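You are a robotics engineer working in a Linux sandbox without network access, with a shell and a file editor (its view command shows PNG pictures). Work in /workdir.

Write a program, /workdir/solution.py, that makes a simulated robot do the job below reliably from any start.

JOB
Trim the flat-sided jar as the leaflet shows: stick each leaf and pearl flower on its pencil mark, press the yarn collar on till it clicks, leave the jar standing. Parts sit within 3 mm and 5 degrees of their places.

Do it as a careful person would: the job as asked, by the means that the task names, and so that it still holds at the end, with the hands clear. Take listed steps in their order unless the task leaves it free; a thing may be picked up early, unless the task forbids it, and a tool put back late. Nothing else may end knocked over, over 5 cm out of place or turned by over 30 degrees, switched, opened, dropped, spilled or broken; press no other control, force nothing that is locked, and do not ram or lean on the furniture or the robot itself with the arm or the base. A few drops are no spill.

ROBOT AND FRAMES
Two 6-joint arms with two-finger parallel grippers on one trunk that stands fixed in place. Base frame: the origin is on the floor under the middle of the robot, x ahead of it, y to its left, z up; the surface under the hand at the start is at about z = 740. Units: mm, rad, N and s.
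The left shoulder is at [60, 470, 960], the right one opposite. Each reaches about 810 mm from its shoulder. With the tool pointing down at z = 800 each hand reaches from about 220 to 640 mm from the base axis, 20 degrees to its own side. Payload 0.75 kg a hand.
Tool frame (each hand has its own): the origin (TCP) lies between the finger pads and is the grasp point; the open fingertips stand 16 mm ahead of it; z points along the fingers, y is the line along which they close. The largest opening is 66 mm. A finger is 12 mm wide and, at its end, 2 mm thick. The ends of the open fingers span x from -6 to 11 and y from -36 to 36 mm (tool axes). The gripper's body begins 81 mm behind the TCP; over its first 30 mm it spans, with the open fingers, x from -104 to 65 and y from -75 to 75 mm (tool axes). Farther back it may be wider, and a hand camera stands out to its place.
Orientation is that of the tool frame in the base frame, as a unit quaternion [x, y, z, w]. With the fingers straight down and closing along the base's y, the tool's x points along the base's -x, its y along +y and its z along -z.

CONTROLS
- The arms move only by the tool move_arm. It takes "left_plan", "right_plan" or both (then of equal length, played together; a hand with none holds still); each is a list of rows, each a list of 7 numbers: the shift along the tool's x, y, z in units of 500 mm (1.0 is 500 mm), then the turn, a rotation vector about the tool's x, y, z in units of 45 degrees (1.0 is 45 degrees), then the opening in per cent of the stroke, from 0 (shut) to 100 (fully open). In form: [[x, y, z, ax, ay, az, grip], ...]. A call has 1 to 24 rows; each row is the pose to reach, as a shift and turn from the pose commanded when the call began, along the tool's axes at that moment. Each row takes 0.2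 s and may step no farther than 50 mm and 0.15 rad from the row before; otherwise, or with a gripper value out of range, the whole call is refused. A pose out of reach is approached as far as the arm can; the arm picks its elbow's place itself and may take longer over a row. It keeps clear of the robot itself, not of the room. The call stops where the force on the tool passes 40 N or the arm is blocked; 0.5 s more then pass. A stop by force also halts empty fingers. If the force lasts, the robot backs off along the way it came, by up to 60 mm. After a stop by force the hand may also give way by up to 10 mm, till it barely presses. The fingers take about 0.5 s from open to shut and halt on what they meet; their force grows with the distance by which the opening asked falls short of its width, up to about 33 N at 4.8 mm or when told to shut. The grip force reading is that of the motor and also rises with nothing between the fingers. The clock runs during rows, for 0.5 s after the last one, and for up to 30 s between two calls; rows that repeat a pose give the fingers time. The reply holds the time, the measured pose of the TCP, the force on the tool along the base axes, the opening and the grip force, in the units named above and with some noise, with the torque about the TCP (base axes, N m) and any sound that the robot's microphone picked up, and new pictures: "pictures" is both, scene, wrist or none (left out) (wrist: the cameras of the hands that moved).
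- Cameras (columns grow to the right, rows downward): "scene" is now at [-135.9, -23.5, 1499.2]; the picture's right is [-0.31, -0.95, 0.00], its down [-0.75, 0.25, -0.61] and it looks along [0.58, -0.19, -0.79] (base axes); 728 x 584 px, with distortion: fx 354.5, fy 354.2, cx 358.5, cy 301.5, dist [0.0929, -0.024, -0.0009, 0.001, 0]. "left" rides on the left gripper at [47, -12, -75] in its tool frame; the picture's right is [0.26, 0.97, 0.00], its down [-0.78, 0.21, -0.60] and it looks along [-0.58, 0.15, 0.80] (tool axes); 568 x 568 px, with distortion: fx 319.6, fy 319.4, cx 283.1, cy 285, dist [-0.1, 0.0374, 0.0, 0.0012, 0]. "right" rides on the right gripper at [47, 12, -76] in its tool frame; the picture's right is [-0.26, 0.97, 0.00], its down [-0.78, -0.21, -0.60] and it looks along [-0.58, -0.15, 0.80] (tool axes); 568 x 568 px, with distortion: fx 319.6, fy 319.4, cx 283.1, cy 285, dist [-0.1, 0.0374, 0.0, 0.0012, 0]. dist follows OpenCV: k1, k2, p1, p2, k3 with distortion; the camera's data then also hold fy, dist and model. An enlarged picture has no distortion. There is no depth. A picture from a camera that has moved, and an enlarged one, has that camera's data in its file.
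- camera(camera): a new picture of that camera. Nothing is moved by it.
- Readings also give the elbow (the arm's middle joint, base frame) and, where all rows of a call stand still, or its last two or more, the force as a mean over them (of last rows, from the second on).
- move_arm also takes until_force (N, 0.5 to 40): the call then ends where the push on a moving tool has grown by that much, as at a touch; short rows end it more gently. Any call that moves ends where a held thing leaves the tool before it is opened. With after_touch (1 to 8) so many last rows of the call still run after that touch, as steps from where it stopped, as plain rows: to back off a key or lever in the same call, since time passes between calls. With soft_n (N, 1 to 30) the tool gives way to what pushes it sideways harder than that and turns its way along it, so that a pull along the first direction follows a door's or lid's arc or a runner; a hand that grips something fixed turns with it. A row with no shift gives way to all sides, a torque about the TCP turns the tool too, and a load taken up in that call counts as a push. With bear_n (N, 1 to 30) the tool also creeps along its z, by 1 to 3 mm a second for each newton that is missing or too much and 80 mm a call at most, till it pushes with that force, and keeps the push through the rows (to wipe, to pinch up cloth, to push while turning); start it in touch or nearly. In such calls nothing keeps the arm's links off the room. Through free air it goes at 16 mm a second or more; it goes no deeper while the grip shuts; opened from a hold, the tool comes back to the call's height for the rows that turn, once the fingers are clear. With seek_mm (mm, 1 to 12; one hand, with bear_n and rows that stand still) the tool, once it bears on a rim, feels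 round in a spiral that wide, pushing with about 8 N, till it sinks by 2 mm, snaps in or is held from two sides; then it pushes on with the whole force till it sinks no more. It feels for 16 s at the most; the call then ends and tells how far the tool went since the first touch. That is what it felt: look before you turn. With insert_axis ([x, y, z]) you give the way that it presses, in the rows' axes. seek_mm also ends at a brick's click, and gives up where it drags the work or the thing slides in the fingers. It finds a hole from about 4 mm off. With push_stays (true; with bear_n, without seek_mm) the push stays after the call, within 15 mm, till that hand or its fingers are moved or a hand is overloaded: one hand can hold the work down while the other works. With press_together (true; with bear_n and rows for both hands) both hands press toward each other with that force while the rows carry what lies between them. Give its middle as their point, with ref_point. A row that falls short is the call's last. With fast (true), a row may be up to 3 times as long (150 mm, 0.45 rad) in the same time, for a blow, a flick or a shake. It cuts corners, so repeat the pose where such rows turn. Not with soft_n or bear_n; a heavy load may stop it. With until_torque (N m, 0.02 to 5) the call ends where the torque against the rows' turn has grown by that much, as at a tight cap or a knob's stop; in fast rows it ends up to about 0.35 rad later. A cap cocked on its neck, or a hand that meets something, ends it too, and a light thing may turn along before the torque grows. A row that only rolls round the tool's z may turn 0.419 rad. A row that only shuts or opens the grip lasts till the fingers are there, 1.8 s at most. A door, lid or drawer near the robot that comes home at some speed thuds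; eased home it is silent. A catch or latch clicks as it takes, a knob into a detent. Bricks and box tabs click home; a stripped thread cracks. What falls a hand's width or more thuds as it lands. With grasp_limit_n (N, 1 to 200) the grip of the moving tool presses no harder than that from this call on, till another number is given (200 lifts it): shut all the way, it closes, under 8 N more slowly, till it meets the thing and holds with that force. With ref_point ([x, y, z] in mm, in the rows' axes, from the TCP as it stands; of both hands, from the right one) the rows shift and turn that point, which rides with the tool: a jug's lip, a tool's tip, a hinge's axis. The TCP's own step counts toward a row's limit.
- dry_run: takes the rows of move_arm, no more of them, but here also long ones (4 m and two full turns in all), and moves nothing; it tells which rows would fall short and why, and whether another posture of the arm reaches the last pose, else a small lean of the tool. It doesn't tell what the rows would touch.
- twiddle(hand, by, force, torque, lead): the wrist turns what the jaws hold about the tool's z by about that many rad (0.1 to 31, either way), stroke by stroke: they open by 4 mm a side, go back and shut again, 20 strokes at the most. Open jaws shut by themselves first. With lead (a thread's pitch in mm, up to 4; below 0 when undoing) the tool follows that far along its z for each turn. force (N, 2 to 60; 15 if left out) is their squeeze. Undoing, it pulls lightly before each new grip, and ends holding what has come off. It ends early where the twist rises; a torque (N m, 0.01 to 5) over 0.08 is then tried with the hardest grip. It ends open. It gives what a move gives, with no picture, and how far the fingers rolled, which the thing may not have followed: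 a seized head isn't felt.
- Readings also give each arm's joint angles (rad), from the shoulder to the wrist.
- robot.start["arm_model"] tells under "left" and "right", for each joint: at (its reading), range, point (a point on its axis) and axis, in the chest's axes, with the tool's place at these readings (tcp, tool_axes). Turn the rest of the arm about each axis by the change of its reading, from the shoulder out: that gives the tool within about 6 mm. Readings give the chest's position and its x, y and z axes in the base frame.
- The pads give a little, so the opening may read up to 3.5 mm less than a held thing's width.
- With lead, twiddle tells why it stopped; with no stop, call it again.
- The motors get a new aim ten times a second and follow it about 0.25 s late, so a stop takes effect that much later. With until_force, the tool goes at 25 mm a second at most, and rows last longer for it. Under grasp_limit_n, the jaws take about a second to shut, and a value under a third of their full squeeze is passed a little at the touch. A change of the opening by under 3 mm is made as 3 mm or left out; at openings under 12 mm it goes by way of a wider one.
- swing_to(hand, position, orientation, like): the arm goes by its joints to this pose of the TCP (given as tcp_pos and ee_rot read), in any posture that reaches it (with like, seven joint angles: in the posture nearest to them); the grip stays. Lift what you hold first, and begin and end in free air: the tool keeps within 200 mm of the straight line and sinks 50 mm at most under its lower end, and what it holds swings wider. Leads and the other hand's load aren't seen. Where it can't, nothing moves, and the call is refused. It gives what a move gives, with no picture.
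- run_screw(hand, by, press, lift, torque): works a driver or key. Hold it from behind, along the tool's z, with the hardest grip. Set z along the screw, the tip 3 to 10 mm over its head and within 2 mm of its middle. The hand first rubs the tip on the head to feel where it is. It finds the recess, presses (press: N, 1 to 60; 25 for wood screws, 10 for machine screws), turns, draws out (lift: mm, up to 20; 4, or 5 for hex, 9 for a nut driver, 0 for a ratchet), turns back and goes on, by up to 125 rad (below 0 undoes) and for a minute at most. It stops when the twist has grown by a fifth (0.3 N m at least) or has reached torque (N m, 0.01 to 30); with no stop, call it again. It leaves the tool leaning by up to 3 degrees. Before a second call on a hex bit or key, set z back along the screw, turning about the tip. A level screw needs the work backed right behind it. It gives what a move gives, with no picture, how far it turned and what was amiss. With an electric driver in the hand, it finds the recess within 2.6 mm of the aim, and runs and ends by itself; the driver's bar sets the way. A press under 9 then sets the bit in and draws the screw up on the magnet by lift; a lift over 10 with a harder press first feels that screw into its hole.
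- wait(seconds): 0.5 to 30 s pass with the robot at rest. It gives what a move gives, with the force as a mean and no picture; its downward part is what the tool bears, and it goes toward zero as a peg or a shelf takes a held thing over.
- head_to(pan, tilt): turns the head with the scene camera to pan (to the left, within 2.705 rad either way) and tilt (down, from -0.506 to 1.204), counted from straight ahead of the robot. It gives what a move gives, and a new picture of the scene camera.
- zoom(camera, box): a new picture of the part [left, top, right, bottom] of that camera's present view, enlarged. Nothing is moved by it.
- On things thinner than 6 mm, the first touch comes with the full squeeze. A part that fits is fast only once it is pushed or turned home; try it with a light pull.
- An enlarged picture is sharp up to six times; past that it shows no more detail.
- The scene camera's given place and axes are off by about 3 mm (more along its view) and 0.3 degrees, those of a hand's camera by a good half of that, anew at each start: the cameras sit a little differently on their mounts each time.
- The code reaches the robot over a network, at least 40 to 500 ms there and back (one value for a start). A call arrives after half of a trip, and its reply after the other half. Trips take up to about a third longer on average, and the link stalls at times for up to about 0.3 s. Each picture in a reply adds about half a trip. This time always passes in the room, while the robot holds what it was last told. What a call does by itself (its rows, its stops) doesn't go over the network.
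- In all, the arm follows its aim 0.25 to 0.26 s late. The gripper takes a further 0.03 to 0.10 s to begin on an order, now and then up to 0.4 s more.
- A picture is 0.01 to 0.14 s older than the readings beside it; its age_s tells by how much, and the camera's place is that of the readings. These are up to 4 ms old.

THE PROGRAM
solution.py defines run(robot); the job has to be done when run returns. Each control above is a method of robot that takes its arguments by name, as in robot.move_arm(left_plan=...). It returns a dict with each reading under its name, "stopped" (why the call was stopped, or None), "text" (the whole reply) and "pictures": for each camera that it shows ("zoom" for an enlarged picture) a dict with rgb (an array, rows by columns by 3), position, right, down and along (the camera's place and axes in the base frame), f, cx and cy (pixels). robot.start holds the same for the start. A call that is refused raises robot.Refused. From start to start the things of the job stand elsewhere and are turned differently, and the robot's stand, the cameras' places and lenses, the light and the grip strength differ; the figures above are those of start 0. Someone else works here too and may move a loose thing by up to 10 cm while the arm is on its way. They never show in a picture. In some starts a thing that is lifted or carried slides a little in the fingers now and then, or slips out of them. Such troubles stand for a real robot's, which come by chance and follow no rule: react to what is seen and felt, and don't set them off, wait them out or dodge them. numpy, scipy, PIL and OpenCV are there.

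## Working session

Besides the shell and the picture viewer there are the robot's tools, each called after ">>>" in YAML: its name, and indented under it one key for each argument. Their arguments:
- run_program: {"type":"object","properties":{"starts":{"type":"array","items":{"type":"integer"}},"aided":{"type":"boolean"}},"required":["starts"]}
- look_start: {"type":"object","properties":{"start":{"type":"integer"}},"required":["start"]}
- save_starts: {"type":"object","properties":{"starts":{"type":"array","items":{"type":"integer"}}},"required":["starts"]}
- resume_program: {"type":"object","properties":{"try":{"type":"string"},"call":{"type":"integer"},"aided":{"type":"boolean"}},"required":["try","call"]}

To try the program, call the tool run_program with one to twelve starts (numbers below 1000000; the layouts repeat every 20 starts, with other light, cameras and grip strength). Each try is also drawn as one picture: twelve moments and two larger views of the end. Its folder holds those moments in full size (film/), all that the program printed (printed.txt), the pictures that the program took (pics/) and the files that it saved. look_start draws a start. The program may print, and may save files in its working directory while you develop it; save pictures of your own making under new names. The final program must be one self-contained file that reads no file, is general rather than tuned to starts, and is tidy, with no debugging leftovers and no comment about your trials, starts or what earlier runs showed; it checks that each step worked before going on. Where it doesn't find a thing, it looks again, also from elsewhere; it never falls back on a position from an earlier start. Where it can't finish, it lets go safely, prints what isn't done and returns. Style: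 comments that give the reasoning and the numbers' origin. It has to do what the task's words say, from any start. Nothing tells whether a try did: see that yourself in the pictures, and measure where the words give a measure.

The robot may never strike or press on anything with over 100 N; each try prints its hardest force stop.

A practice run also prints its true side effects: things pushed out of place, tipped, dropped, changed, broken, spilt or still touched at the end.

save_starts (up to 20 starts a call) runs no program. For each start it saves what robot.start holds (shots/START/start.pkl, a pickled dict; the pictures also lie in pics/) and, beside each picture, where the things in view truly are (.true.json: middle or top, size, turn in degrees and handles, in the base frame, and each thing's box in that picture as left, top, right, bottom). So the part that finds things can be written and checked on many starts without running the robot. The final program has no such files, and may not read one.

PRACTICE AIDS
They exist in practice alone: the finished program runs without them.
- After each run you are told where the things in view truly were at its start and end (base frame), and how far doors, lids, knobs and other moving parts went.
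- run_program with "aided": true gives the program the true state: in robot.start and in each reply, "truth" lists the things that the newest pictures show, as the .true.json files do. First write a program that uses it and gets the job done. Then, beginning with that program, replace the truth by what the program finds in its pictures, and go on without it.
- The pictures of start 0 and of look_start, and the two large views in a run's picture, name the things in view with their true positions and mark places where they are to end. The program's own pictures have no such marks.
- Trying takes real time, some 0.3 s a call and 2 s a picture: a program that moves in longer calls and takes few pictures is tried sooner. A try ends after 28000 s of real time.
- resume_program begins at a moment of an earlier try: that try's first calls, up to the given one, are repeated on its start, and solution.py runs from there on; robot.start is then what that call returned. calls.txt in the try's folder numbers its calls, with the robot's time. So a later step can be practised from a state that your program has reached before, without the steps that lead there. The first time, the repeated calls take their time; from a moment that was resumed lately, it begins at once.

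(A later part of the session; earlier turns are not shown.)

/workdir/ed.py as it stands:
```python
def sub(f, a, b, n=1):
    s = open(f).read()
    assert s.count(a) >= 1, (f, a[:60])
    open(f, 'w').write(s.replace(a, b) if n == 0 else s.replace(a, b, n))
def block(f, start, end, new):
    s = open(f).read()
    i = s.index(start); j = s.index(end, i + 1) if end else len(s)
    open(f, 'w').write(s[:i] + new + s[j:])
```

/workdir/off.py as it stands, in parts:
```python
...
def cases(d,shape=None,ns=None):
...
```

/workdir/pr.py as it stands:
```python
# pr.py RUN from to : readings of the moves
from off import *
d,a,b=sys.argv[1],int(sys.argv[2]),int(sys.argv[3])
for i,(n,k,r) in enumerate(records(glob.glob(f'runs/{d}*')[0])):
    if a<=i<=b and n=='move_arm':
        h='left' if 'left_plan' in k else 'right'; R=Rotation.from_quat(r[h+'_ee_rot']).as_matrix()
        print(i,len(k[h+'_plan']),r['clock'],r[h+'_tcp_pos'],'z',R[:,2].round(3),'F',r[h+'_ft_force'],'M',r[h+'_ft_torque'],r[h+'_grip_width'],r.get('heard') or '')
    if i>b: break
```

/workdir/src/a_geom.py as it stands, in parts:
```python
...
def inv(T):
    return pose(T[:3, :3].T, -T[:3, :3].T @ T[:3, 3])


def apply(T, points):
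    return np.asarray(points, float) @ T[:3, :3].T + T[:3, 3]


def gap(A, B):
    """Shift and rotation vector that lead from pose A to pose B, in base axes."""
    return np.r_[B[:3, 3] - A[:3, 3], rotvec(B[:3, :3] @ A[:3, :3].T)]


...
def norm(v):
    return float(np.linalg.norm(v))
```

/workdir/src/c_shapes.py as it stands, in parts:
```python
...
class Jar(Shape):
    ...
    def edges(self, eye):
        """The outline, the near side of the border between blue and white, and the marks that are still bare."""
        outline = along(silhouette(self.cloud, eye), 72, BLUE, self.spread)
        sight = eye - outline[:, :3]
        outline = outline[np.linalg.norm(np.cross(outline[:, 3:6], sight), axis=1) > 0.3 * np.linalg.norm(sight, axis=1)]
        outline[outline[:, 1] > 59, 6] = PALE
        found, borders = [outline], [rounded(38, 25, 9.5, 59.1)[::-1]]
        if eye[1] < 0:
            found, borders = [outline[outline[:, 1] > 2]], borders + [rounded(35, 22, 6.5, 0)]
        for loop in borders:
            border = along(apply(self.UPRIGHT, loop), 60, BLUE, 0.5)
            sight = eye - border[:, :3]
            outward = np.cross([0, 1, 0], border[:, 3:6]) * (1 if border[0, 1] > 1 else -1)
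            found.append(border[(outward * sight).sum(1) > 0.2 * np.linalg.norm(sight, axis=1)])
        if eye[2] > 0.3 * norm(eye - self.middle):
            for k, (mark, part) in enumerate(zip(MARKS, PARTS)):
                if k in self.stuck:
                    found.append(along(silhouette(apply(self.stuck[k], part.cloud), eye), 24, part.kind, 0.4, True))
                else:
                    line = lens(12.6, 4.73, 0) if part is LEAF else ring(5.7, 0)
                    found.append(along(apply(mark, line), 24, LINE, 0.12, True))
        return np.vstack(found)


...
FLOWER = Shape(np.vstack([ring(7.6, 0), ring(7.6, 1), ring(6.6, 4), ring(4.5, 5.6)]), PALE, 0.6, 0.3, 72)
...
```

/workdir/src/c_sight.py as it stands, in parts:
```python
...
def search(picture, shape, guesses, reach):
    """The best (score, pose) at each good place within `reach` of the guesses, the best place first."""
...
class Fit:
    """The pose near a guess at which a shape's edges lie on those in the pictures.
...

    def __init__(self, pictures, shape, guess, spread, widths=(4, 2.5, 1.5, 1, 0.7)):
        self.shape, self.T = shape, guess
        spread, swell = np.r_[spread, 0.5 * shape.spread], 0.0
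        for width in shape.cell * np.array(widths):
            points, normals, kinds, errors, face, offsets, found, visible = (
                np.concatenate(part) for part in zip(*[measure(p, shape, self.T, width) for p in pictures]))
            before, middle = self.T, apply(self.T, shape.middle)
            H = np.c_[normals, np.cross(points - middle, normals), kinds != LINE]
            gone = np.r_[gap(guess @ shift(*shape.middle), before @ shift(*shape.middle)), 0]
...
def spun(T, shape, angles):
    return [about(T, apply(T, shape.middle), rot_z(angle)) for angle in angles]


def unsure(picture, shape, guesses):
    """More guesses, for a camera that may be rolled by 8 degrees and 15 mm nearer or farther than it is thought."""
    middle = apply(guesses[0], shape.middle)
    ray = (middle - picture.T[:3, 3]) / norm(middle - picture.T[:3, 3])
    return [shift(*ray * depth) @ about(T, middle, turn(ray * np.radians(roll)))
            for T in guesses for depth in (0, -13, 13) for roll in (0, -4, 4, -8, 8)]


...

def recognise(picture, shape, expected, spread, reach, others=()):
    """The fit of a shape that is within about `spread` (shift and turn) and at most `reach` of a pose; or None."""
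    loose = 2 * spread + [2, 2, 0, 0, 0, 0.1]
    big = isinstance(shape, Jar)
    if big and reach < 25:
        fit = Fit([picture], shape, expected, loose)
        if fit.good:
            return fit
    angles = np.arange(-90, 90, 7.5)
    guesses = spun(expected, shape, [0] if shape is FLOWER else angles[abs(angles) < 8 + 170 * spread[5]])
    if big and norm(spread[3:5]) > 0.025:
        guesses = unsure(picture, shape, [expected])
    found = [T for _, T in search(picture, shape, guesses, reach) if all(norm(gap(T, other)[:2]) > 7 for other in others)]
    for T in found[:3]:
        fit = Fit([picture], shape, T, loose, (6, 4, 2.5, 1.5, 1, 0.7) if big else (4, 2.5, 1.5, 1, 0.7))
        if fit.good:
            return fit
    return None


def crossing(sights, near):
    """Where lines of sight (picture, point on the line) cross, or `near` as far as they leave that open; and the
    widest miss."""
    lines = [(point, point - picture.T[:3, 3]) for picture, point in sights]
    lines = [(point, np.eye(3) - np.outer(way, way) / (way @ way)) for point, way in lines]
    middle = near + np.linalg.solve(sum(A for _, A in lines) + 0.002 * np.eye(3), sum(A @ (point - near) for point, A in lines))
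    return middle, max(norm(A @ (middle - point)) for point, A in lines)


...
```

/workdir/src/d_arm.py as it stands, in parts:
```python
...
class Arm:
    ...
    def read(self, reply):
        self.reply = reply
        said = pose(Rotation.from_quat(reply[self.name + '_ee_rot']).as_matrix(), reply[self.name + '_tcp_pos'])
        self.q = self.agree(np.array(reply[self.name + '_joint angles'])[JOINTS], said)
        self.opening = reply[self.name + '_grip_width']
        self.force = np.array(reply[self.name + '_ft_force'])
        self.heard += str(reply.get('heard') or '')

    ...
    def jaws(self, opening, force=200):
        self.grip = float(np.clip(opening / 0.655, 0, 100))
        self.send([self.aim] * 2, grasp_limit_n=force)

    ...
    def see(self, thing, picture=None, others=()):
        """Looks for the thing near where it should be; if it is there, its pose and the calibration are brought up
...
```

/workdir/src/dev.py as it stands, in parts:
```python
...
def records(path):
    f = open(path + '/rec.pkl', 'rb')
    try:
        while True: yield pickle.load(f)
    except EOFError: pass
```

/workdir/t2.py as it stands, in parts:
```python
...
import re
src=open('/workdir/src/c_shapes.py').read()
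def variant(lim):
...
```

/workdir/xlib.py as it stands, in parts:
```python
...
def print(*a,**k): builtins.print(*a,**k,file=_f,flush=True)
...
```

```bash
cd /workdir; python3 - <<'E'
from ed import *
sub('src/c_shapes.py',"if eye[1] < 0:","if eye[1] < -40:")
sub('src/c_sight.py',"""    if big and reach < 25:
        fit = Fit([picture], shape, expected, loose)
        if fit.good:
            return fit
""","""    for widths in (WIDTHS_NEAR, WIDTHS_FAR) if big and reach < 25 else ():
        fit = Fit([picture], shape, expected, loose, widths)
        if fit.good:
            return fit
""")
sub('src/c_sight.py',"""    for T in found[:3]:
        fit = Fit([picture], shape, T, loose, (6, 4, 2.5, 1.5, 1, 0.7) if big else (4, 2.5, 1.5, 1, 0.7))
        if fit.good:
            return fit
""","""    for T, widths in product(found[:3], [(6, *WIDTHS_FAR), WIDTHS_NEAR] if big else [WIDTHS_FAR]):
        fit = Fit([picture], shape, T, loose, widths)
        if fit.good:
            return fit
""")
sub('src/c_sight.py',"widths=(4, 2.5, 1.5, 1, 0.7)):","widths=WIDTHS_FAR):")
s=open('src/c_sight.py').read(); open('src/c_sight.py','w').write("WIDTHS_FAR, WIDTHS_NEAR = (4, 2.5, 1.5, 1, 0.7), (2.5, 1.5, 1, 0.7)\n\n\n"+s)
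E
head -12 src/a_geom.py; sed -i 's/WIDTHS_FAR/WIDE/g; s/WIDTHS_NEAR/NARROW/g' src/c_sight.py; grep -n "WIDE\|NARROW" src/[a-w]*.py
```

```text
from itertools import combinations

import cv2
import numpy as np
from scipy.ndimage import gaussian_filter1d
from scipy.optimize import least_squares
from scipy.spatial import ConvexHull
from scipy.spatial.transform import Rotation

TABLE = 740.0
LEVELS = TABLE + np.array([0, 18, 30, 50])
DOWN = np.diag([-1.0, 1.0, -1.0])
src/c_sight.py:1:WIDE, NARROW = (4, 2.5, 1.5, 1, 0.7), (2.5, 1.5, 1, 0.7)
src/c_sight.py:130:    def __init__(self, pictures, shape, guess, spread, widths=WIDE):
src/c_sight.py:208:    for widths in (NARROW, WIDE) if big and reach < 25 else ():
src/c_sight.py:217:    for T, widths in product(found[:3], [(6, *WIDE), NARROW] if big else [WIDE]):
```

```bash
cd /workdir; sed -i 's/for widths in (NARROW, WIDE) if big/for widths in (WIDE, NARROW) if big/' src/c_sight.py; sed -i 's/from itertools import combinations/from itertools import combinations, product/' src/a_geom.py; cat > t2.py <<'E'
from off import *
n=0
for d in sorted(glob.glob('/workdir/runs/0[36]*/see.pkl')):
  run=d.split('/')[-2]
  for c,p,sh in cases(run,'JAR'):
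    eye=apply(inv(c['expected']),p.T[:3,3])
    if eye[1]>10 and c['found'] is not None: continue
    f=recognise(p,sh,c['expected'],c['spread'],c['reach']); n+=1
    if (f is None)!=(c['found'] is None) or f is None or norm(gap(f.T,c['found'])[:3])>.5:
        print(run,c['n'],eye.round(),c['found'] is not None,f and (gap(c['expected'] if c['found'] is None else c['found'],f.T)[:3].round(1),round(f.share,2),round(f.face,2)))
print(n)
E
time python3 t2.py
```

```text
032_start107 262 [ -4. 261. -50.] False None
039_start112 270 [-31. -13. 134.] True (array([-1. ,  0.6, -0.7]), np.float64(0.48), np.float64(0.58))
039_start112 517 [ -7. 254. -50.] False None
066_start125 323 [  4. -17. 134.] False (array([-0.5, -0.9,  0.8]), np.float64(1.0), np.float64(1.0))
066_start125 344 [ 20. -22. 133.] False (array([ 1.3, -0.1,  0.8]), np.float64(1.0), np.float64(0.97))
066_start125 365 [  6. -19. 133.] False (array([ 0.7, -0.4,  0.8]), np.float64(0.95), np.float64(1.0))
066_start125 386 [  5. -19. 132.] False (array([ 0.7, -0. ,  0.5]), np.float64(0.95), np.float64(1.0))
066_start125 407 [  6. -19. 133.] False (array([ 0.4, -0.2,  0.9]), np.float64(0.95), np.float64(1.0))
066_start125 428 [  6. -20. 133.] False (array([ 1. , -0.2,  0.9]), np.float64(0.95), np.float64(1.0))
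066_start133 227 [-32. -17. 134.] False (array([-0. , -0.3,  0.2]), np.float64(1.0), np.float64(0.99))
066_start133 254 [-33. -17. 134.] False (array([ 0.6, -0. ,  0.1]), np.float64(1.0), np.float64(1.0))
066_start133 308 [-33. -18. 131.] False (array([ 0.2,  0.2, -0. ]), np.float64(0.93), np.float64(0.98))
066_start133 358 [-33. -16. 138.] False (array([-1.2, -1.1,  0.5]), np.float64(0.75), np.float64(1.0))
066_start133 379 [-18. -22. 135.] False (array([ 0.6, -0.6,  0.5]), np.float64(1.0), np.float64(1.0))
066_start133 432 [  0. -18. 134.] False (array([-0.2, -1.1,  0.8]), np.float64(1.0), np.float64(0.97))
066_start133 479 [ -1. -18. 135.] False (array([ 0.4, -0.3,  0.7]), np.float64(1.0), np.float64(0.94))
066_start133 528 [ -2. -18. 137.] False (array([-1.7, -1.7,  0.4]), np.float64(1.0), np.float64(0.98))
146
real	0m26.973s
user	0m24.756s
sys	0m2.358s
```

```bash
cd /workdir; cat lg.sh; ./lg.sh 066_start132 30 75 | cut -c1-220 | head -60
```

```text
#!/bin/bash
# lg.sh RUNGLOB [FROM TO] : compact log; without range only the main events
f=$(ls -d runs/$1* | tail -1)/dbg.txt
c() { sed -E 's/np\.(float64|False_|True_)//g; s/array//g; s/face 0.00 //; s/pearls 1.00//; s/swell [-0-9.]+//; s/([0-9]\.[0-9])[0-9]+/\1/g; s/  */ /g; s/\[ /[/g; s/ \]/]/g; s/\[(-?[0-9]+\.?[0-9]? ){5}-?[0-9]+\.?[0-9]?\] \[/[/' | cut -c1-${W:-150}; }
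if [ -z "$2" ]; then grep -E 'TROUBLE|OFF|SURVEY|CARRY|TIP|COLLAR|END|LOST|NOT F|push|seated|trim' $f | c | sed -E 's/^SURVEY ([0-9]+ \[[^]]*\] [-0-9.]+).*/SURVEY \1/' | tr '\n' '|' ; echo
else awk -v a=$2 -v b=$3 '{ if (match($0,/(see [0-9]|took|set|hand|pressed|TROUBLE|SURVEY|STICK [0-9]|CARRY|TIP|COLLAR|collar|trim) [0-9]+ /)) { s=substr($0,RSTART,RLENGTH); n=split(s,p," "); cur=p[n] } if (cur>=a && cur<=b) print }' $f | c; fi
 see 0 30 miss [-0.3 0.1 2.2 0.0 -0.1 -0.0] sd [0.9 1.1 0.8] chi 4 share 0.9 
 see 0 33 miss [-0.5 0.3 -0.0 -0.2 0.0 0.0] sd [1.1 1.1 0.8] chi 1 share 0.9 
 settle [-2.2 0.9 -3.4] [1.3 0.8 2.4]
 settle [-2.2 -1.2 -3.7] [-3.3 -4. -1.6]
 settle [-0.5 0.4 -0.5] [-2.4 -2.4 0.3]
 carried [1.6 -2.6 -6.8 -0.5 0.1 -0.1]
 down [-0.1 -0.2 0.5]
 see 0 44 miss [-3.8 -2.5 1.2 0.0 -0.0 -0.0] sd [5.6 5.5 0.8] chi 3 share 0.9 
 see 0 46 miss [0.6 -0.3 -0.2 -0.0 0.1 0.0] sd [1. 1.0 0.8] chi 3 share 0.9 face 1.0 
TIP 46 True right
 see 0 49 miss [-0.3 -0.6 -1.5 -0.1 0.0 0.2] sd [0.9 0.7 0.8] chi 4 share 0.9 face 1.0 
 settle [-1.3 -1.3 -5.8] [8.2 3.1 -1.9]
 settle [-0.8 -0.9 -4.7] [-1.1 -0.8 -2.7]
 settle [0.1 -0.2 -0.5] [1.3 -0.1 -2.6]
 LOST 0.0 53
True
TROUBLE 53 the right hand has not got what it should hold
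 jar? [487.7 -67.7 745.1] [((0.9), (0.0), ), ((0.9), (0.0), )]
 loose? False 0 [550.5 387.0 778.9] 0.4 1.0 1.0
 loose? False 1 [364.9 349.0 767.8] 0.6 0.9 1.0
 loose? False 1 [494.3 325.8 767.8] 0.5 0.9 1.0
 loose? False 1 [429.6 337.4 767.8] 0.5 0.9 1.0
 loose? False 2 [430.6 -184.8 768.8] 0.6 1.0 0.0
 loose? False 2 [468.6 -285.2 768.8] 0.5 1.0 0.0
 loose? False 2 [499.8 -215.8 768.8] 0.5 1.0 0.0
 loose? False 2 [399.4 -254.1 768.8] 0.5 1.0 0.0
SURVEY 59 [483.9 -68.0 740.] 54.9 True [(0, [551.0, 387.0, 779.0]), (1, [365.0, 349.0, 766.0]), (1, [494.0, 326.0, 766.0]), (1, [430.0, 337.0, 766.0])
 see 0 61 miss [-0.7 -1.2 0.9 0.0 -0.0 -0.6] sd [6.5 6.4 0.8] chi 1 share 0.9 
CARRY 61 right [459.1 -72.0 862.] -4.2
 see 0 63 miss [0.0 -0.4 0.8 0.0 -0.0 0.0] sd [1.0 1.0 0.8] chi 0 share 0.9 
 see 0 66 miss [-0.2 -0.0 0.0 0.0 0.0 0.5] sd [0.8 0.9 0.8] chi 1 share 1.0 
 settle [0.8 -1.4 -3.5] [5.3 6.4 8.]
 settle [0.5 -1.7 -3.6] [5.9 5.9 6.2]
 settle [0.3 -2.3 -3.2] [-2.3 -3.4 -0.9]
 settle [-0.9 -1.6 -3.0] [-1. -1. -0.3]
 settle [-0.0 0.5 0.4] [-1.6 -2.3 -1.2]
 carried [1.8 -3.0 -6.0 -0.5 0.1 -0.3]
 down [5.9 3.7 6.]
```

```bash
cd /workdir; python3 - <<'E'
from ed import *
s=open('src/c_sight.py').read()
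a=s.index("def recognise("); b=s.index("def crossing(")
s=s[:a]+'''def best_fit(picture, shape, guess, spread, searches):
    fits = [Fit([picture], shape, guess, spread, widths) for widths in searches]
    return max((fit for fit in fits if fit.good), key=lambda fit: fit.share + fit.face, default=None)


def recognise(picture, shape, expected, spread, reach, others=()):
    """The fit of a shape that is within about `spread` (shift and turn) and at most `reach` of a pose; or None."""
    loose = 2 * spread + [2, 2, 0, 0, 0, 0.1]
    big = isinstance(shape, Jar)
    fit = big and reach < 25 and best_fit(picture, shape, expected, loose, [WIDE, NARROW])
    if fit:
        return fit
    angles = np.arange(-90, 90, 7.5)
    guesses = spun(expected, shape, [0] if shape is FLOWER else angles[abs(angles) < 8 + 170 * spread[5]])
    if big and norm(spread[3:5]) > 0.025:
        guesses = unsure(picture, shape, [expected])
    found = [T for _, T in search(picture, shape, guesses, reach) if all(norm(gap(T, other)[:2]) > 7 for other in others)]
    fits = (best_fit(picture, shape, T, loose, [(6, *WIDE), NARROW] if big else [WIDE]) for T in found[:3])
    return next((fit for fit in fits if fit), None)


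'''+s[b:]
open('src/c_sight.py','w').write(s)
sub('src/a_geom.py','combinations, product','combinations')
E
cat > t2.py <<'E'
from off import *
n=0
for d in sorted(glob.glob('/workdir/runs/0[36]*/see.pkl')):
  run=d.split('/')[-2]
  if run[-3:] not in ('112','133','132','107','131'): continue
  for c,p,sh in cases(run,'JAR'):
    eye=apply(inv(c['expected']),p.T[:3,3])
    f=recognise(p,sh,c['expected'],c['spread'],c['reach']); n+=1
    if (f is None)!=(c['found'] is None) or f is None or norm(gap(f.T,c['found'])[:3])>.5:
        print(run,c['n'],eye.round(),c['found'] is not None,f and (gap(c['expected'] if c['found'] is None else c['found'],f.T)[:3].round(1),round(f.share,2),round(f.face,2)))
print(n)
E
time python3 t2.py | sed 's/np.float64//g'; python3 pr.py 066_start132 49 55 | cut -c1-250
```

```text
032_start107 25 [-25. 251.  11.] True (array([ 0.1, -0.5, -0.3]), (0.91), (0.0))
032_start107 262 [ -4. 261. -50.] False None
039_start112 517 [ -7. 254. -50.] False None
066_start133 227 [-32. -17. 134.] False (array([-0. , -0.3,  0.2]), (1.0), (0.99))
066_start133 254 [-33. -17. 134.] False (array([ 0.6, -0. ,  0.1]), (1.0), (1.0))
066_start133 308 [-33. -18. 131.] False (array([ 0.2,  0.2, -0. ]), (0.93), (0.98))
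066_start133 358 [-33. -16. 138.] False (array([-1.2, -1.1,  0.5]), (0.75), (1.0))
066_start133 379 [-18. -22. 135.] False (array([ 0.6, -0.6,  0.5]), (1.0), (1.0))
066_start133 432 [  0. -18. 134.] False (array([-0.2, -1.1,  0.8]), (1.0), (0.97))
066_start133 479 [ -1. -18. 135.] False (array([ 0.4, -0.3,  0.7]), (1.0), (0.94))
066_start133 528 [ -2. -18. 137.] False (array([-1.7, -1.7,  0.4]), (1.0), (0.98))
272
50 4 99.7 [450.9, -76.1, 848.7] z [-0.59  0.7  -0.4 ] F [8.2, 3.1, -1.9] M [-0.04, 0.08, 0.14] 64.4 
51 2 101.0 [451.4, -75.7, 849.8] z [-0.58  0.7  -0.4 ] F [-1.1, -0.8, -2.7] M [-0.03, -0.05, -0.07] 64.4 
52 2 102.3 [452.6, -74.8, 853.9] z [-0.58  0.7  -0.4 ] F [1.3, -0.1, -2.6] M [-0.01, -0.05, -0.1] 64.4 
53 2 104.1 [453.7, -73.0, 862.4] z [-0.58  0.71 -0.4 ] F [5.6, 1.1, -1.8] M [0.09, 0.13, 0.08] 0.0 
54 4 105.8 [480.7, -108.6, 872.2] z [-0.57  0.71 -0.41] F [-6.9, -3.0, 1.4] M [0.05, -0.06, -0.1] 0.0 
55 23 111.3 [304.7, -477.6, 1001.7] z [ 0.03 -0.06 -1.  ] F [3.9, 0.6, 1.4] M [0.01, 0.06, -0.03] 0.0 
real	0m33.342s
user	0m30.832s
sys	0m2.715s
```

```bash
cd /workdir; cat pr.py; cat src/dev.py; cat > t3.py <<'E'
from off import *
for d in sorted(glob.glob('/workdir/runs/066*')):
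  R=[(n,k,r) for n,k,r in records(d)]
  out=[]
  for i in range(3,len(R)):
    n,k,r=R[i]
    if n=='move_arm' and k.get('grasp_limit_n')==200 and r:
        side='left' if 'left_plan' in k else 'right'
        if k[side+'_plan'][0][6]==0 and R[i-1][2].get(side+'_grip_width',0)>62 and r[side+'_tcp_pos'][2]>0:
            j=i-1; m=0
            while R[j][0]=='move_arm' and len(R[j][1].get(side+'_plan',[]))==2: j-=1; m+=1
            out.append(f"{i}:{m} {np.round(np.array(r[side+'_tcp_pos'])-R[i-1][2][side+'_tcp_pos'],0)} {r[side+'_grip_width']}")
  print(d[-3:],' | '.join(out).replace('. ',' ').replace('.]',']'))
E
python3 t3.py
```

```text
# pr.py RUN from to : readings of the moves
from off import *
d,a,b=sys.argv[1],int(sys.argv[2]),int(sys.argv[3])
for i,(n,k,r) in enumerate(records(glob.glob(f'runs/{d}*')[0])):
    if a<=i<=b and n=='move_arm':
        h='left' if 'left_plan' in k else 'right'; R=Rotation.from_quat(r[h+'_ee_rot']).as_matrix()
        print(i,len(k[h+'_plan']),r['clock'],r[h+'_tcp_pos'],'z',R[:,2].round(3),'F',r[h+'_ft_force'],'M',r[h+'_ft_torque'],r[h+'_grip_width'],r.get('heard') or '')
    if i>b: break
import builtins, pickle
np.set_printoptions(precision=2, suppress=True, linewidth=200)
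_f = open('dbg.txt', 'w')
def dbg(*a, **k): builtins.print(*a, **k, file=_f, flush=True)
def truth(r, name): return [t for t in r['truth'] if name in t['name']]
def show(a, t=''):
    T = a.tool; r = a.reply
    dbg(t, r['clock'], T[:3, 3], np.degrees(rotvec(T[:3, :3] @ DOWN.T)), 'F', a.force, 'M', r[a.name+'_ft_torque'], 'g', a.opening, r[a.name + '_grip_force'], 'c-q', np.round((a.aim - a.q) * 1000, 1), r['stopped'] or '', [l for l in r['text'].split('\n') if 'ound' in l or 'click' in l])
def szoom(robot, P, w=50):
    s = Picture(robot.start['pictures']['scene']) if 'scene' in robot.start['pictures'] else SCENE
    m = s.project(np.array(P, float))
    return robot.zoom(camera='scene', box=[int(m[0] - w), int(m[1] - w * .8), int(m[0] + w), int(m[1] + w * .8)])
class Rec:
    """records every reply; replays the first n of an earlier record"""
    def __init__(s, robot, replay=None, n=0):
        s.robot = robot; s.Refused = getattr(robot, 'Refused', RuntimeError); s.old = []
        s.out = open('rec.pkl', 'wb'); s.n = 0
        if replay:
            f = open(replay + '/rec.pkl', 'rb')
            try:
                while len(s.old) <= n: s.old.append(pickle.load(f))
            except EOFError: pass
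            first = s.old.pop(0); s.start = unpack(first[2]); pickle.dump(first, s.out)
        else:
            s.start = robot.start; pickle.dump(('start', {}, pack(s.start)), s.out)
    def __getattr__(s, name):
        def call(**k):
            s.n += 1
            if s.old:
                item = s.old.pop(0)
                if item[0] != name: raise RuntimeError(f'replay diverged at {s.n}: {item[0]} vs {name}')
                pickle.dump(item, s.out); s.out.flush()
                if item[2] is None: raise s.Refused('replayed')
                return unpack(item[2])
            try: r = getattr(s.robot, name)(**k)
            except s.Refused as e:
                dbg('REFUSED', name, e); pickle.dump((name, k, None), s.out); raise
            pickle.dump((name, k, pack(r)), s.out); s.out.flush()
            return r
        return call
def pack(r):
    r = dict(r); r['pictures'] = {c: dict(p, rgb=cv2.imencode('.png', np.asarray(p['rgb']))[1]) for c, p in (r.get('pictures') or {}).items()}; return r
def unpack(r):
    r = dict(r); r['pictures'] = {c: dict(p, rgb=cv2.imdecode(p['rgb'], 1)) for c, p in r['pictures'].items()}; return r
def records(path):
    f = open(path + '/rec.pkl', 'rb')
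    try:
        while True: yield pickle.load(f)
    except EOFError: pass
123 29:0 [ 0  1 -0] 41.4 | 43:2 [ 0  0 -0] 41.0 | 303:1 [ 0  0 -0] 41.0 | 314:0 [ 0 -0 -1] 41.0 | 340:0 [-0 -0 -1] 49.4
125 31:0 [-0  0 -1] 41.5 | 43:0 [ 2  1 -0] 40.8 | 472:3 [0 0 0] 40.8 | 483:0 [ 0 -0 -1] 40.9 | 508:0 [-0 -1 -1] 49.8
126 29:0 [1 2 1] 41.5 | 44:1 [ 1 -0 -0] 41.1 | 305:0 [ 0  0 -1] 40.8 | 316:0 [ 0  0 -0] 41.1 | 341:0 [-0 -0 -0] 49.3
127 32:3 [ 1 -2  0] 41.5 | 44:0 [0 0 0] 41.5 | 291:2 [0 0 0] 41.5 | 304:2 [-0  0 -0] 41.1 | 330:0 [ 0 -0 -1] 49.6
129 29:0 [-0  1 -2] 41.7 | 42:1 [0 0 0] 41.0 | 311:2 [0 1 2] 41.0 | 322:0 [-0 -0 -0] 41.0 | 346:0 [-0 -1 -1] 49.4
130 28:1 [ 0  0 -2] 41.4 | 40:0 [2 0 0] 40.9 | 280:4 [-0  1  1] 40.9 | 291:0 [ 0 -0 -0] 40.9 | 318:0 [-0  0 -1] 49.8
131 27:0 [ 1  1 -0] 41.4 | 39:0 [ 1  1 -0] 40.7 | 291:2 [0 0 0] 40.7 | 340:0 [ 1  1 -0] 40.7 | 458:2 [-0  0 -0] 40.7 | 469:0 [-0 -0 -1] 41.2 | 519:0 [-0 -0 -0] 49.1 | 540:0 [-0  0 -1] 49.1
132 37:2 [ 1  1 -0] 41.2 | 53:2 [1 2 8] 0.0 | 72:4 [0 1 0] 41.5 | 86:2 [ 0 -0  1] 40.9 | 401:1 [ 0  0 -0] 40.9 | 414:0 [ 0 -0 -0] 40.9 | 440:0 [-1 -1 -1] 49.9 | 461:0 [-1 -0 -2] 49.3
133 31:2 [ 0 -0 -0] 41.5 | 44:1 [ 0  0 -0] 40.8 | 569:0 [ 0  0 -0] 41.5 | 580:0 [ 0 -0 -1] 41.1 | 607:0 [-1 -0 -2] 49.6
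135 29:0 [ 1  1 -0] 41.5 | 42:1 [0 0 0] 40.8 | 280:4 [-0  0  0] 40.8 | 293:2 [0 0 0] 41.0 | 317:0 [-0 -1 -0] 49.8
136 35:0 [-0  0 -0] 41.1 | 47:0 [ 0  0 -1] 40.8 | 300:3 [-0  0  0] 40.8 | 314:1 [0 0 0] 41.4 | 351:0 [-0  0 -0] 41.1 | 363:0 [ 0 -0 -1] 40.8
138 29:0 [ 0  0 -1] 41.4 | 42:1 [ 0  0 -0] 40.9 | 314:0 [-0 -1 -2] 40.9 | 325:0 [-0  0 -1] 41.0 | 350:0 [-0  0 -1] 49.9
```

```bash
cd /workdir; ./lg.sh 066_start136 | tr '|' '\n' | cut -c1-150 | tail -75; sed -n 285,306p src/g_job.py
```

```text
SURVEY 16 [422.2 -121.6 740.] -3.0
CARRY 22 right [360.5 -114.6 862.] 28.1
TIP 42 True right
 OFF 0 [1.3 -0.8 0.0] -0.2
 OFF 0 [1.2 -0.8 -0.4] -0.0
 OFF 1 [0.2 -0.9 -0.1] 0.1
 OFF 1 [0.1 -1.0 -0.6] 0.0
 OFF 2 [-0.8 -0.0 0.0] 0.9
 OFF 2 [-0.9 -0.1 -0.2] 0.7
 OFF 3 [-1.6 -1.2 0.1] -0.4
 OFF 3 [0.0 -0.6 0.0] -0.5
 OFF 3 [0.1 -0.6 -0.2] -0.3
 OFF 4 [3.0 0.1 0.2] -1.2
 OFF 4 [-0.3 -1. 0.0] 0.0
 OFF 4 [-0.3 -0.9 -0.0] 0.3
 OFF 5 [-0.9 0.2 -0.1] 0.0
 OFF 5 [-0.9 0.2 -0.4] 0.2
 OFF 6 [-0.5 0.4 0.2] -0.1
 OFF 6 [-0.4 0.3 -0.1] 0.0
TIP 292 False right
TROUBLE 301 the right arm fell short: stopped in row 10 (right hand): the held thing left the tool; the commanded pose is now the measured one
SURVEY 306 [341.0 -106.5 790.] 24.6
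TIP 306 False right
 trim 320 [(0, (0.9), 1.0), (1, (0.0), 1.0), (2, (0.8), 1.0), (3, (0.9), (0.1)), (4, (0.9), (0.1)), (5, (0.9), (0.1)), (6, (0.9), (0.1))]
 trim 322 [(1, (0.0), 1.0)]
 trim 324 [(1, (0.0), 1.0)]
TROUBLE 331 a part has come off the jar
SURVEY 344 [362.1 -153.3 740.] 24.6
CARRY 346 right [378.5 -96.6 862.] 0.1
TIP 358 True right
TROUBLE 389 the fingers came down on something
SURVEY 396 [356.9 -75.0 790.] 25.9
TROUBLE 413 the fingers came down on something
SURVEY 420 [357.4 -75.4 790.] 25.9
TROUBLE 438 the fingers came down on something
SURVEY 445 [356.5 -74.6 790.] 25.9
TROUBLE 471 the fingers came down on something
SURVEY 477 [356.9 -75.1 790.] 25.9
TROUBLE 504 the fingers came down on something
SURVEY 511 [357.4 -75.4 790.] 25.9
TROUBLE 534 a part is not where it was
SURVEY 540 [356.4 -74.6 790.] 25.9
TROUBLE 567 the fingers did not close on the part alone
SURVEY 581 [356.9 -75.1 790.] 25.9
TROUBLE 593 a part is not where it was
END 594 1455.2 [-0.5 -0.1 0.2 2.0 -0.9 2.5]

        arm.travel(hovering(T), self.over + 40)
        picture = arm.look_at(part.middle, part.shape.radius + 12)
        fit = Fit([picture], part.shape, part.T, [2, 2, 1.2, 0.02, 0.02, 0.02], (6, 4, 2.5, 1.5, 1, 0.7))
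        moved = apply(fit.T, part.shape.middle) - part.middle
        dbg('  over', self.robot.n, moved, fit.share)
        if fit.share > 0.7 and norm(moved) < 6:
            part.T = shift(*moved) @ part.T
            return shift(*moved) @ T
        ray = np.linspace(part.middle, picture.T[:3, 3], 20)[2:]
        if min(self.table.above_ground(ray).min(), self.table.off_bodies(ray, part).min()) > 6 and fit.share < 0.5:
            self.table.failed_grips.append(T)
            raise Trouble('a part is not where it was')
        return T

    def take_part(self, arm, part, T, opening):
        """Grips a part that the hand hovers over and has just seen, with the tool at T."""
        arm.jaws(opening)
        reached, blocked = arm.approach(T, within=1.3)
        held = inv(reached) @ part.T
        held[1, 3] -= apply(held, part.shape.middle)[1]
        if not blocked:
            arm.jaws(0, 200 if part.shape is COLLAR else 12)
```

```bash
cd /workdir; cat src/e_plan.py
```

```text
TIP = np.array([3.5, 0, 16])
PAD = np.array([2.7, 0, 6])
HAND = np.array([(x, y, z) for xs, w, z in (((-104, 65), 75, -81), ((-6, 11), 36, 16)) for x in xs for y in (-w, w)])
GRIPPER = np.array([(x, side * w, z) for side in (-1, -0.5, 0, 0.5, 1) for x, w, z in (
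    (-106, 24, -104), (-78, 24, -95), (-50, 24, -86), (-22, 77, -77), (22, 77, -77), (45, 27, -76), (67, 27, -76))])


def fingers(opening):
    """Points on the fingers, which are wedges with a tip of 10.4 by 2.2 mm."""
    return np.array([(x, side * (opening / 2 + thick), 16 - t) for t in (0, 5, 11, 19, 32, 50) for side in (-1, 1)
                     for x in (-1.7 - 0.36 * t, 3.5, 8.7 + 0.2 * t) for thick in (0, 2.2 + 0.44 * t)])


def width(shape, held):
    """The width between the jaws of a thing that has this pose in the tool's frame."""
    return shape.neck if isinstance(shape, Jar) else np.ptp(apply(held, shape.cloud)[:, 1])


def neck_grip(lean, around=0):
    """The tool in the jar's frame: `lean` degrees off the jar's axis, `around` degrees from the marked side."""
    R = rot_y(around) @ rot_x(lean - 90) @ np.array([[0, -1.0, 0], [-1, 0, 0], [0, 0, -1]])
    a = np.radians(lean)
    return pose(R, np.array([0, 115.5 + 6 * np.sin(a) + 10 * np.cos(a), -25]) - R @ PAD)


def top_grip(height, turned=0, lean=0):
    """The tool in a part's frame: from above, with the fingertips' lower corner at this height. The more the tool
    leans, the less of the pads is beside a flat part, so the nearer that corner comes to its middle."""
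    R, corner = rot_z(turned) @ rot_y(lean) @ DOWN, np.clip(lean / 35, -1, 1)
    return pose(R, [0, 0, height + 5.2 * (1 - abs(corner)) * abs(R[2, 0])] - R @ (TIP - [5.2 * corner, 0, 0]))


def raised(T, height):
    return shift(0, 0, height) @ T


def backed(T):
    """The tool drawn back along its fingers till they are clear of the jar's neck."""
    return T @ shift(0, 0, -45)


def hovering(T, shape=None):
    """The tool so far above and behind its place that the camera sees that place past the fingertips, or past
    the collar in them."""
    return raised(T, 50) @ shift(-25, 0, 0) if shape is COLLAR else raised(T, 14) @ shift(-10, 0, -28)


def flipped(J):
    return J @ shift(0, 0, -50) @ pose(rot_y(180))


def is_upright(J):
    return J[2, 1] > 0.9


def upper_side(J):
    """By how many degrees a lying jar's upper side is round from the marked one."""
    return np.degrees(np.arctan2(J[2, 0], J[2, 2]))


def rising(J, n=15):
    """Poses that tip a lying jar up over the edge of its foot."""
    edge = np.r_[apply(J, [0, 0, -25])[:2], TABLE]
    axis = np.cross(J[:3, 1], [0, 0, 1])
    return [about(J, edge, turn(axis * f * np.pi / 2)) for f in np.linspace(0, 1, n + 1)]


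def on_its_back(J):
    return J @ shift(0, 0, -50) @ pose(rot_x(-90)) @ shift(0, 0, 50)


def gliding(J, to, angle, n=None):
    """Poses that take a standing jar's axis to a place while it turns by an angle."""
    neck = apply(J, NECK)
    way = np.r_[to[:2] - neck[:2], 0]
    n = n or int(max(norm(way) / 15, abs(angle) / 6)) + 1
    return [shift(*way * f) @ about(J, neck, rot_z(angle * f)) for f in np.linspace(0, 1, n + 1)]


def outline(left, right, low, high):
    """Points round a rectangle."""
    return along(np.array([(left, low, 0), (right, low, 0), (right, high, 0), (left, high, 0)], float), 44, 0, 0)[:, :3]


FOOT = outline(-38, 38, -50, 0)[:, [0, 2, 1]]
BED = outline(-40, 40, -50, 135)


class Table:
    """What is known to be table, and what stands and lies on it."""

    def __init__(self):
        self.boards = self.leaflet = self.rim = self.jar = None
        self.things, self.posts, self.hints, self.disproved, self.failed_grips = [], [], [], [], []

    def lay_out(self, picture, boards, leaflet):
        self.boards, self.leaflet, self.things = boards, leaflet, []
        corners = np.vstack([apply(B, BOARD.cloud) for B in boards])
        xs, ys = corners[:, 0].min() - 4 - np.arange(0, 200, 4), np.linspace(*[B[1, 3] for B in boards], 40)
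        grid = np.stack(np.meshgrid(xs, ys, [TABLE]), -1)[:, :, 0]
        light = sample(picture.tints(corners[0], 1), picture.project(grid))[..., 2]
        edge = np.median(abs(light[:, 3:] - light[:, :-3]), 0) > 0.1
        if edge.any():
            corners = np.vstack([corners, grid[[0, -1], edge.argmax()]])
        self.rim = ConvexHull(corners[:, :2]).equations

    def others(self, but=None):
        """The shapes and poses of the stuck parts and of the loose things."""
        return ([(PARTS[k], self.jar.T @ T) for k, T in self.jar.shape.stuck.items()]
                + [(thing.shape, thing.T) for thing in self.things if thing is not but])

    def ruled_out(self, place):
        return any(norm((place - other)[:2]) < 10 for other in self.disproved)

    def within(self, points):
        return -(points[..., :2] @ self.rim[:, :2].T + self.rim[:, 2]).max(-1)

    def off_boards(self, points):
        """The distance to the nearest board, below 0 over one."""
        points = np.concatenate([points[..., :2], 0 * points[..., :1]], -1)
        return np.min([(abs(apply(inv(B), points)[..., :2]) - [100, 120]).max(-1) for B in self.boards], 0)

    def off_leaflet(self, points):
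        """The distance to the space behind the leaflet's face, which leans back by 143 mm over its 265."""
        x, y, z = np.moveaxis(apply(inv(self.leaflet), points), -1, 0)
        return np.max([0.47 * z - 0.88 * x, abs(y) - 210, z - 265], 0)

    def off_things(self, points):
        return np.min([np.linalg.norm(points[..., :2] - thing.T[:2, 3], axis=-1) - thing.shape.radius
                       for thing in self.things] + [np.full(points.shape[:-1], 999.0)], 0)

    def room(self, points):
        return np.minimum(self.off_boards(points), self.off_things(points))

    def off_bodies(self, points, but):
        """The distance to the jar, the posts and the other parts. A part may lie on the jar, so that counts 4 mm lower."""
        bodies = [(self.jar.shape, raised(self.jar.T, -4)), (JAR_NECK, self.jar.T), *self.others(but)]
        return np.min([shape.distance(T, points) for shape, T in bodies + self.posts], 0)

    def above_ground(self, points):
        return np.minimum(points[..., 2] - TABLE, np.maximum(self.off_boards(points), points[..., 2] - TABLE - 18))

    def clears(self, T, part, places=np.zeros(3)):
        """Whether the gripper's body is free of everything with the tool at T, shifted by each of `places`."""
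        body = apply(T, GRIPPER) + places[..., None, :]
        return ((np.minimum(self.above_ground(body), self.off_bodies(body, part)).min(-1) > 0)
                & (self.off_leaflet(apply(T, HAND) + places[..., None, :]).min(-1) > 12))

    def finger_room(self, T, part, opening):
        """The room round the open fingers at T, up to the 4 mm that are enough; 6 mm less where such a grip has failed."""
        points = apply(T, fingers(opening))
        failed = sum(norm(apply(T, TIP) - apply(F, TIP)) < 10 and abs(T[:3, 1] @ F[:3, 1]) > 0.9 and T[:3, 2] @ F[:3, 2] > 0.98
                     for F in self.failed_grips)
        return min(self.above_ground(points + [0, 0, 4]).min(), self.off_bodies(points, part).min(), 4) - 6 * failed

    def places(self, step):
        """A grid over the table."""
        grid = np.stack(np.meshgrid(np.arange(200, 750, step), np.arange(-650, 650, step), [0.0]), -1).reshape(-1, 3)
        return grid[self.within(grid) > 0]


def tipping(arm, J, leans=(70, 80, 60)):
    """The grip and the joints' way for tipping up a jar that lies at J, with the run-in at both ends; or None."""
    for lean, aside in [(lean, aside) for lean in leans for aside in (0, -12, 12, -22, 22, -33, 33)]:
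        grip = neck_grip(lean, upper_side(J) + aside)
        path = [T @ grip for T in rising(J, 3)]
        if arm.postures([backed(path[0]), *path, backed(path[-1])]) is not None:
            return grip
    return None


def beyond_reach(arms, J, places=np.zeros(3)):
    """By how much the farthest mark of a lying jar, shifted by each of `places`, is too far for its arm."""
    marks = apply(J, [mark[:3, 3] for mark in MARKS]) + places[..., None, :]
    shoulders = np.array([arms[part is FLOWER].points[1] for part in PARTS])
    return np.linalg.norm((marks - shoulders)[..., :2], axis=-1).max(-1) - 592


def choose_bed(table, arms):
    """Where to lay the jar down: with the most to spare to the boards, the table's rim and the arms' reach."""
    places, options = table.places(6), []
    for yaw in range(10, 71, 5):
        J = lying(0, 0, yaw)
        spots = places[beyond_reach(arms, J, places) < 0]
        bed = spots[:, None] + apply(J, BED)
        spare = np.min([table.room(bed).min(1), table.within(bed[:, BED[:, 1] < 100]).min(1),
                        -beyond_reach(arms, J, spots),
                        605 - np.linalg.norm((spots + apply(J, NECK) - arms[1].points[1])[:, :2], axis=1)], 0)
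        options += [(min(s, 25) - 0.03 * x - 0.05 * abs(yaw - 40), x, y, yaw) for s, (x, y, _) in zip(spare, spots) if s > 2]
    for _, x, y, yaw in sorted(options, reverse=True):
        if all(tipping(arms[1], lying(x + d, y + d, yaw), [70]) is not None for d in (-10, 0, 8)):
            return lying(x, y, yaw)
    raise Trouble('there is no room to lay the jar down')


def choose_meeting(table, arms, J):
    """Where to stand the jar for the collar: both arms must reach it from straight above."""
    places = table.places(6)
    reach = np.max([np.linalg.norm((places - arm.points[1])[:, :2], axis=1) for arm in arms], 0)
    foot = places[:, None] + apply(J, FOOT) - apply(J, NECK)
    spare = np.min([table.room(foot).min(1), table.within(foot).min(1), 580 - reach], 0)
    if spare.max() < 2:
        raise Trouble('there is no room to stand the jar where both arms reach it')
    return places[spare.argmax()]


def carrying(arm, J, to, angle):
    """The grip on a standing jar and the way round in which the arm can carry and turn it; or None."""
    for lean in (0, 15, 30, 45) if is_upright(J) else (80, 70, 60):
        options = []
        for way in (angle, angle - np.copysign(360, angle))[:1 + (abs(angle) > 90)]:
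            for around in range(0, 360, 20) if is_upright(J) else upper_side(J) + np.arange(-30, 31, 15):
                grip = neck_grip(lean, around)
                path = [T @ grip for T in gliding(J, to, way, int(abs(way) / 45) + 2)]
                qs = arm.postures([backed(path[0]), *path, backed(path[-1])])
                if qs is not None:
                    options.append((abs(qs[:, 5]).max() + abs(qs[:, 3]).max() + abs(way) / 100, around, way))
        if options:
            _, around, way = min(options)
            return neck_grip(lean, around), way
    return None


def close_views(arm, table, part):
    """Poses for looking at a part: first straight down, where nothing hides it, then along free lines of sight that
    differ by 40 degrees or as much as the arm can manage."""
    views = []
    for lean, side in [(lean, side) for lean in (-14, -2, 12, 26, 42) for side in range(-150, 151, 30)]:
        V = arm.view(part.middle, 180 + 2 * max(lean - 20, 0), lean, side)
        if arm.postures([V]) is not None and table.clears(V, part) and table.finger_room(V, part, 66) > 3:
            way = (V @ arm.mount)[:3, 3] - part.middle
            ray = part.middle + np.outer([12, 18, 26, 40, 70], way / norm(way))
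            free = min(table.above_ground(ray).min(), table.off_bodies(ray, part).min(), 7)
            views.append((V, way / norm(way), 4 * free - 0.02 * abs(side)))
    chosen = []
    while views and len(chosen) < 6:
        angles = [np.degrees(np.arccos(max(way @ other for _, other, _ in chosen))) if chosen else -np.degrees(np.arccos(way[2]))
                  for _, way, _ in views]
        chosen.append(views.pop(np.argmax(np.minimum(angles, 40) + [merit for _, _, merit in views])))
        views = [view for view in views if view[1] @ chosen[-1][1] < 0.97]
    return [V for V, _, _ in chosen]


def choose_grip(arm, table, part, here, there, opening):
    """How to take a part that lies flat at `here` and to put it down at `there`: the room round the fingers, the
    part's frame (of those that look alike) and the grip in that frame; or None."""
    shape, options = part.shape, []
    height, turns = (-3, range(0, 360, 30)) if shape is COLLAR else (0.5, (0, 180))
    for lean in (0, 15, -15, 30, -30):
        for turned in turns:
            grip = top_grip(height, turned, lean)
            end = arm.postures([there @ grip, hovering(there @ grip, shape)])
            if end is None or table.off_leaflet(apply(there @ grip, HAND)).min() < 12:
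                continue
            for P in [here @ pose(rot_z(a)) for a in range(0, 360, shape.period)]:
                first = arm.postures([P @ grip, hovering(P @ grip)])
                if first is not None and table.clears(P @ grip, part):
                    room = table.finger_room(P @ grip, part, min(opening, 66))
                    spare = min(table.off_leaflet(apply(T @ grip, HAND)).min() for T in (P, there))
                    options.append((0.6 * abs(lean) - 5 * room + abs(first[0, 5]) + abs(end[0, 5]) + 40 / spare, room, P, grip))
        if any(room > 3 for _, room, _, _ in options):
            break
    return min(options, key=lambda option: option[0])[1:] if options else None


def choose_spot(arm, owner, table, part, held, lean):
    """The tool's pose for putting a held part down with this lean, on a free spot near the arm that is to use it."""
    places = table.places(12)
    off = table.off_boards(places)
    places[:, 2] = TABLE + 18 * (off < 0)
    spare = np.min([abs(off), table.within(places), table.off_bodies(places + [0, 0, 6], part)], 0)
    far = [np.linalg.norm((places - point)[:, :2], axis=1) for point in (owner.points[1], arm.points[1], part.middle)]
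    cost = np.maximum(far[0], 440) + 0.3 * far[2] - 5 * places[:, 2]
    free = np.flatnonzero((spare > part.shape.radius + 18) & (far[1] < 660))
    places, options = places[free[np.argsort(cost[free])]][:400], []
    for turned in range(0, 360, 20):
        T = top_grip(0, turned, lean)
        T = shift(*-apply(T @ held, part.shape.middle)[:2], -min(apply(T @ held, part.shape.cloud)[:, 2].min(), 0)) @ T
        for rank in np.flatnonzero(table.clears(T, part, places))[:200:4]:
            qs = arm.postures([shift(*places[rank]) @ T, hovering(shift(*places[rank]) @ T)])
            if qs is not None:
                options.append((rank / 20 + abs(qs[0, [3, 5]]).sum(), shift(*places[rank]) @ T))
                break
    return min(options, key=lambda option: option[0])[1] if options else None


def closing_ways(part):
    """The level lines along which the jaws can close on a part: the grip's heading, and the sine of the angle by
    which that line misses a width of the part. A leaf is taken by its sides or tips, a round thing across."""
    x, y, z = part.T[:3, :3].T
    if part.shape is LEAF:
        return [(np.degrees(np.arctan2(axis[1], axis[0])) + side, abs(axis[2]) + penalty)
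                for axis, penalty in ((y, 0), (x, 0.15)) for side in (90, -90)]
    return [(turned, abs(rot_z(turned)[:, 1] @ z)) for turned in np.degrees(np.arctan2(z[1], z[0])) + np.arange(0, 360, 15)]


def choose_regrip(arm, owner, table, part):
    """How to take a part that lies badly and to put it down as nearly face up as can be: the tool's two poses and the
    opening, or None. The tool rolls it about the line between the pads by leaning one way first and the other way
    after. Let go within 65 degrees of face up, it falls flat."""
    middle, face = part.middle, part.T[:3, 2]
    floor = apply(part.T, part.shape.cloud)[:, 2].min()
    options = []
    for turned, skewed in closing_ways(part):
        forward = rot_z(turned)[:, 0]
        tilt = np.degrees(np.arctan2(face @ forward, face[2]))
        for lean in (0, 15, -15, 30, -30, 38, -38, 45, -45, 51, -51) if skewed < 0.65 else ():
            centred = shift(*middle[:2], 0) @ top_grip(max(floor + 0.5, middle[2] - 3), turned, lean)
            if not table.clears(centred, part) or arm.postures([centred, hovering(centred)]) is None:
                continue
            opening = min(width(part.shape, inv(centred) @ part.T) + (15 if part.shape is COLLAR else 8), 66)
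            for aside in (0, -2.5, 2.5) if abs(lean) < 20 else (0,):
                T = shift(*aside * forward) @ centred
                cost = 30 * skewed + 0.12 * abs(lean) + abs(aside) - 6 * table.finger_room(T, part, opening)
                for last in (0, 15, -15, 30, -30, 45, -45, 52, -54, -60, -66, -72):
                    left = abs(wrap(tilt + last - lean))
                    options.append((cost + 0.08 * abs(last) + 0.25 * left + min(max(left - 60, 0), 20), T, opening, last))
    refused = set()
    for _, T, opening, last in sorted(options, key=lambda option: option[0]):
        if last not in refused:
            spot = choose_spot(arm, owner, table, part, inv(T) @ part.T, last)
            if spot is not None:
                return T, spot, opening
            refused.add(last)
    return None
```

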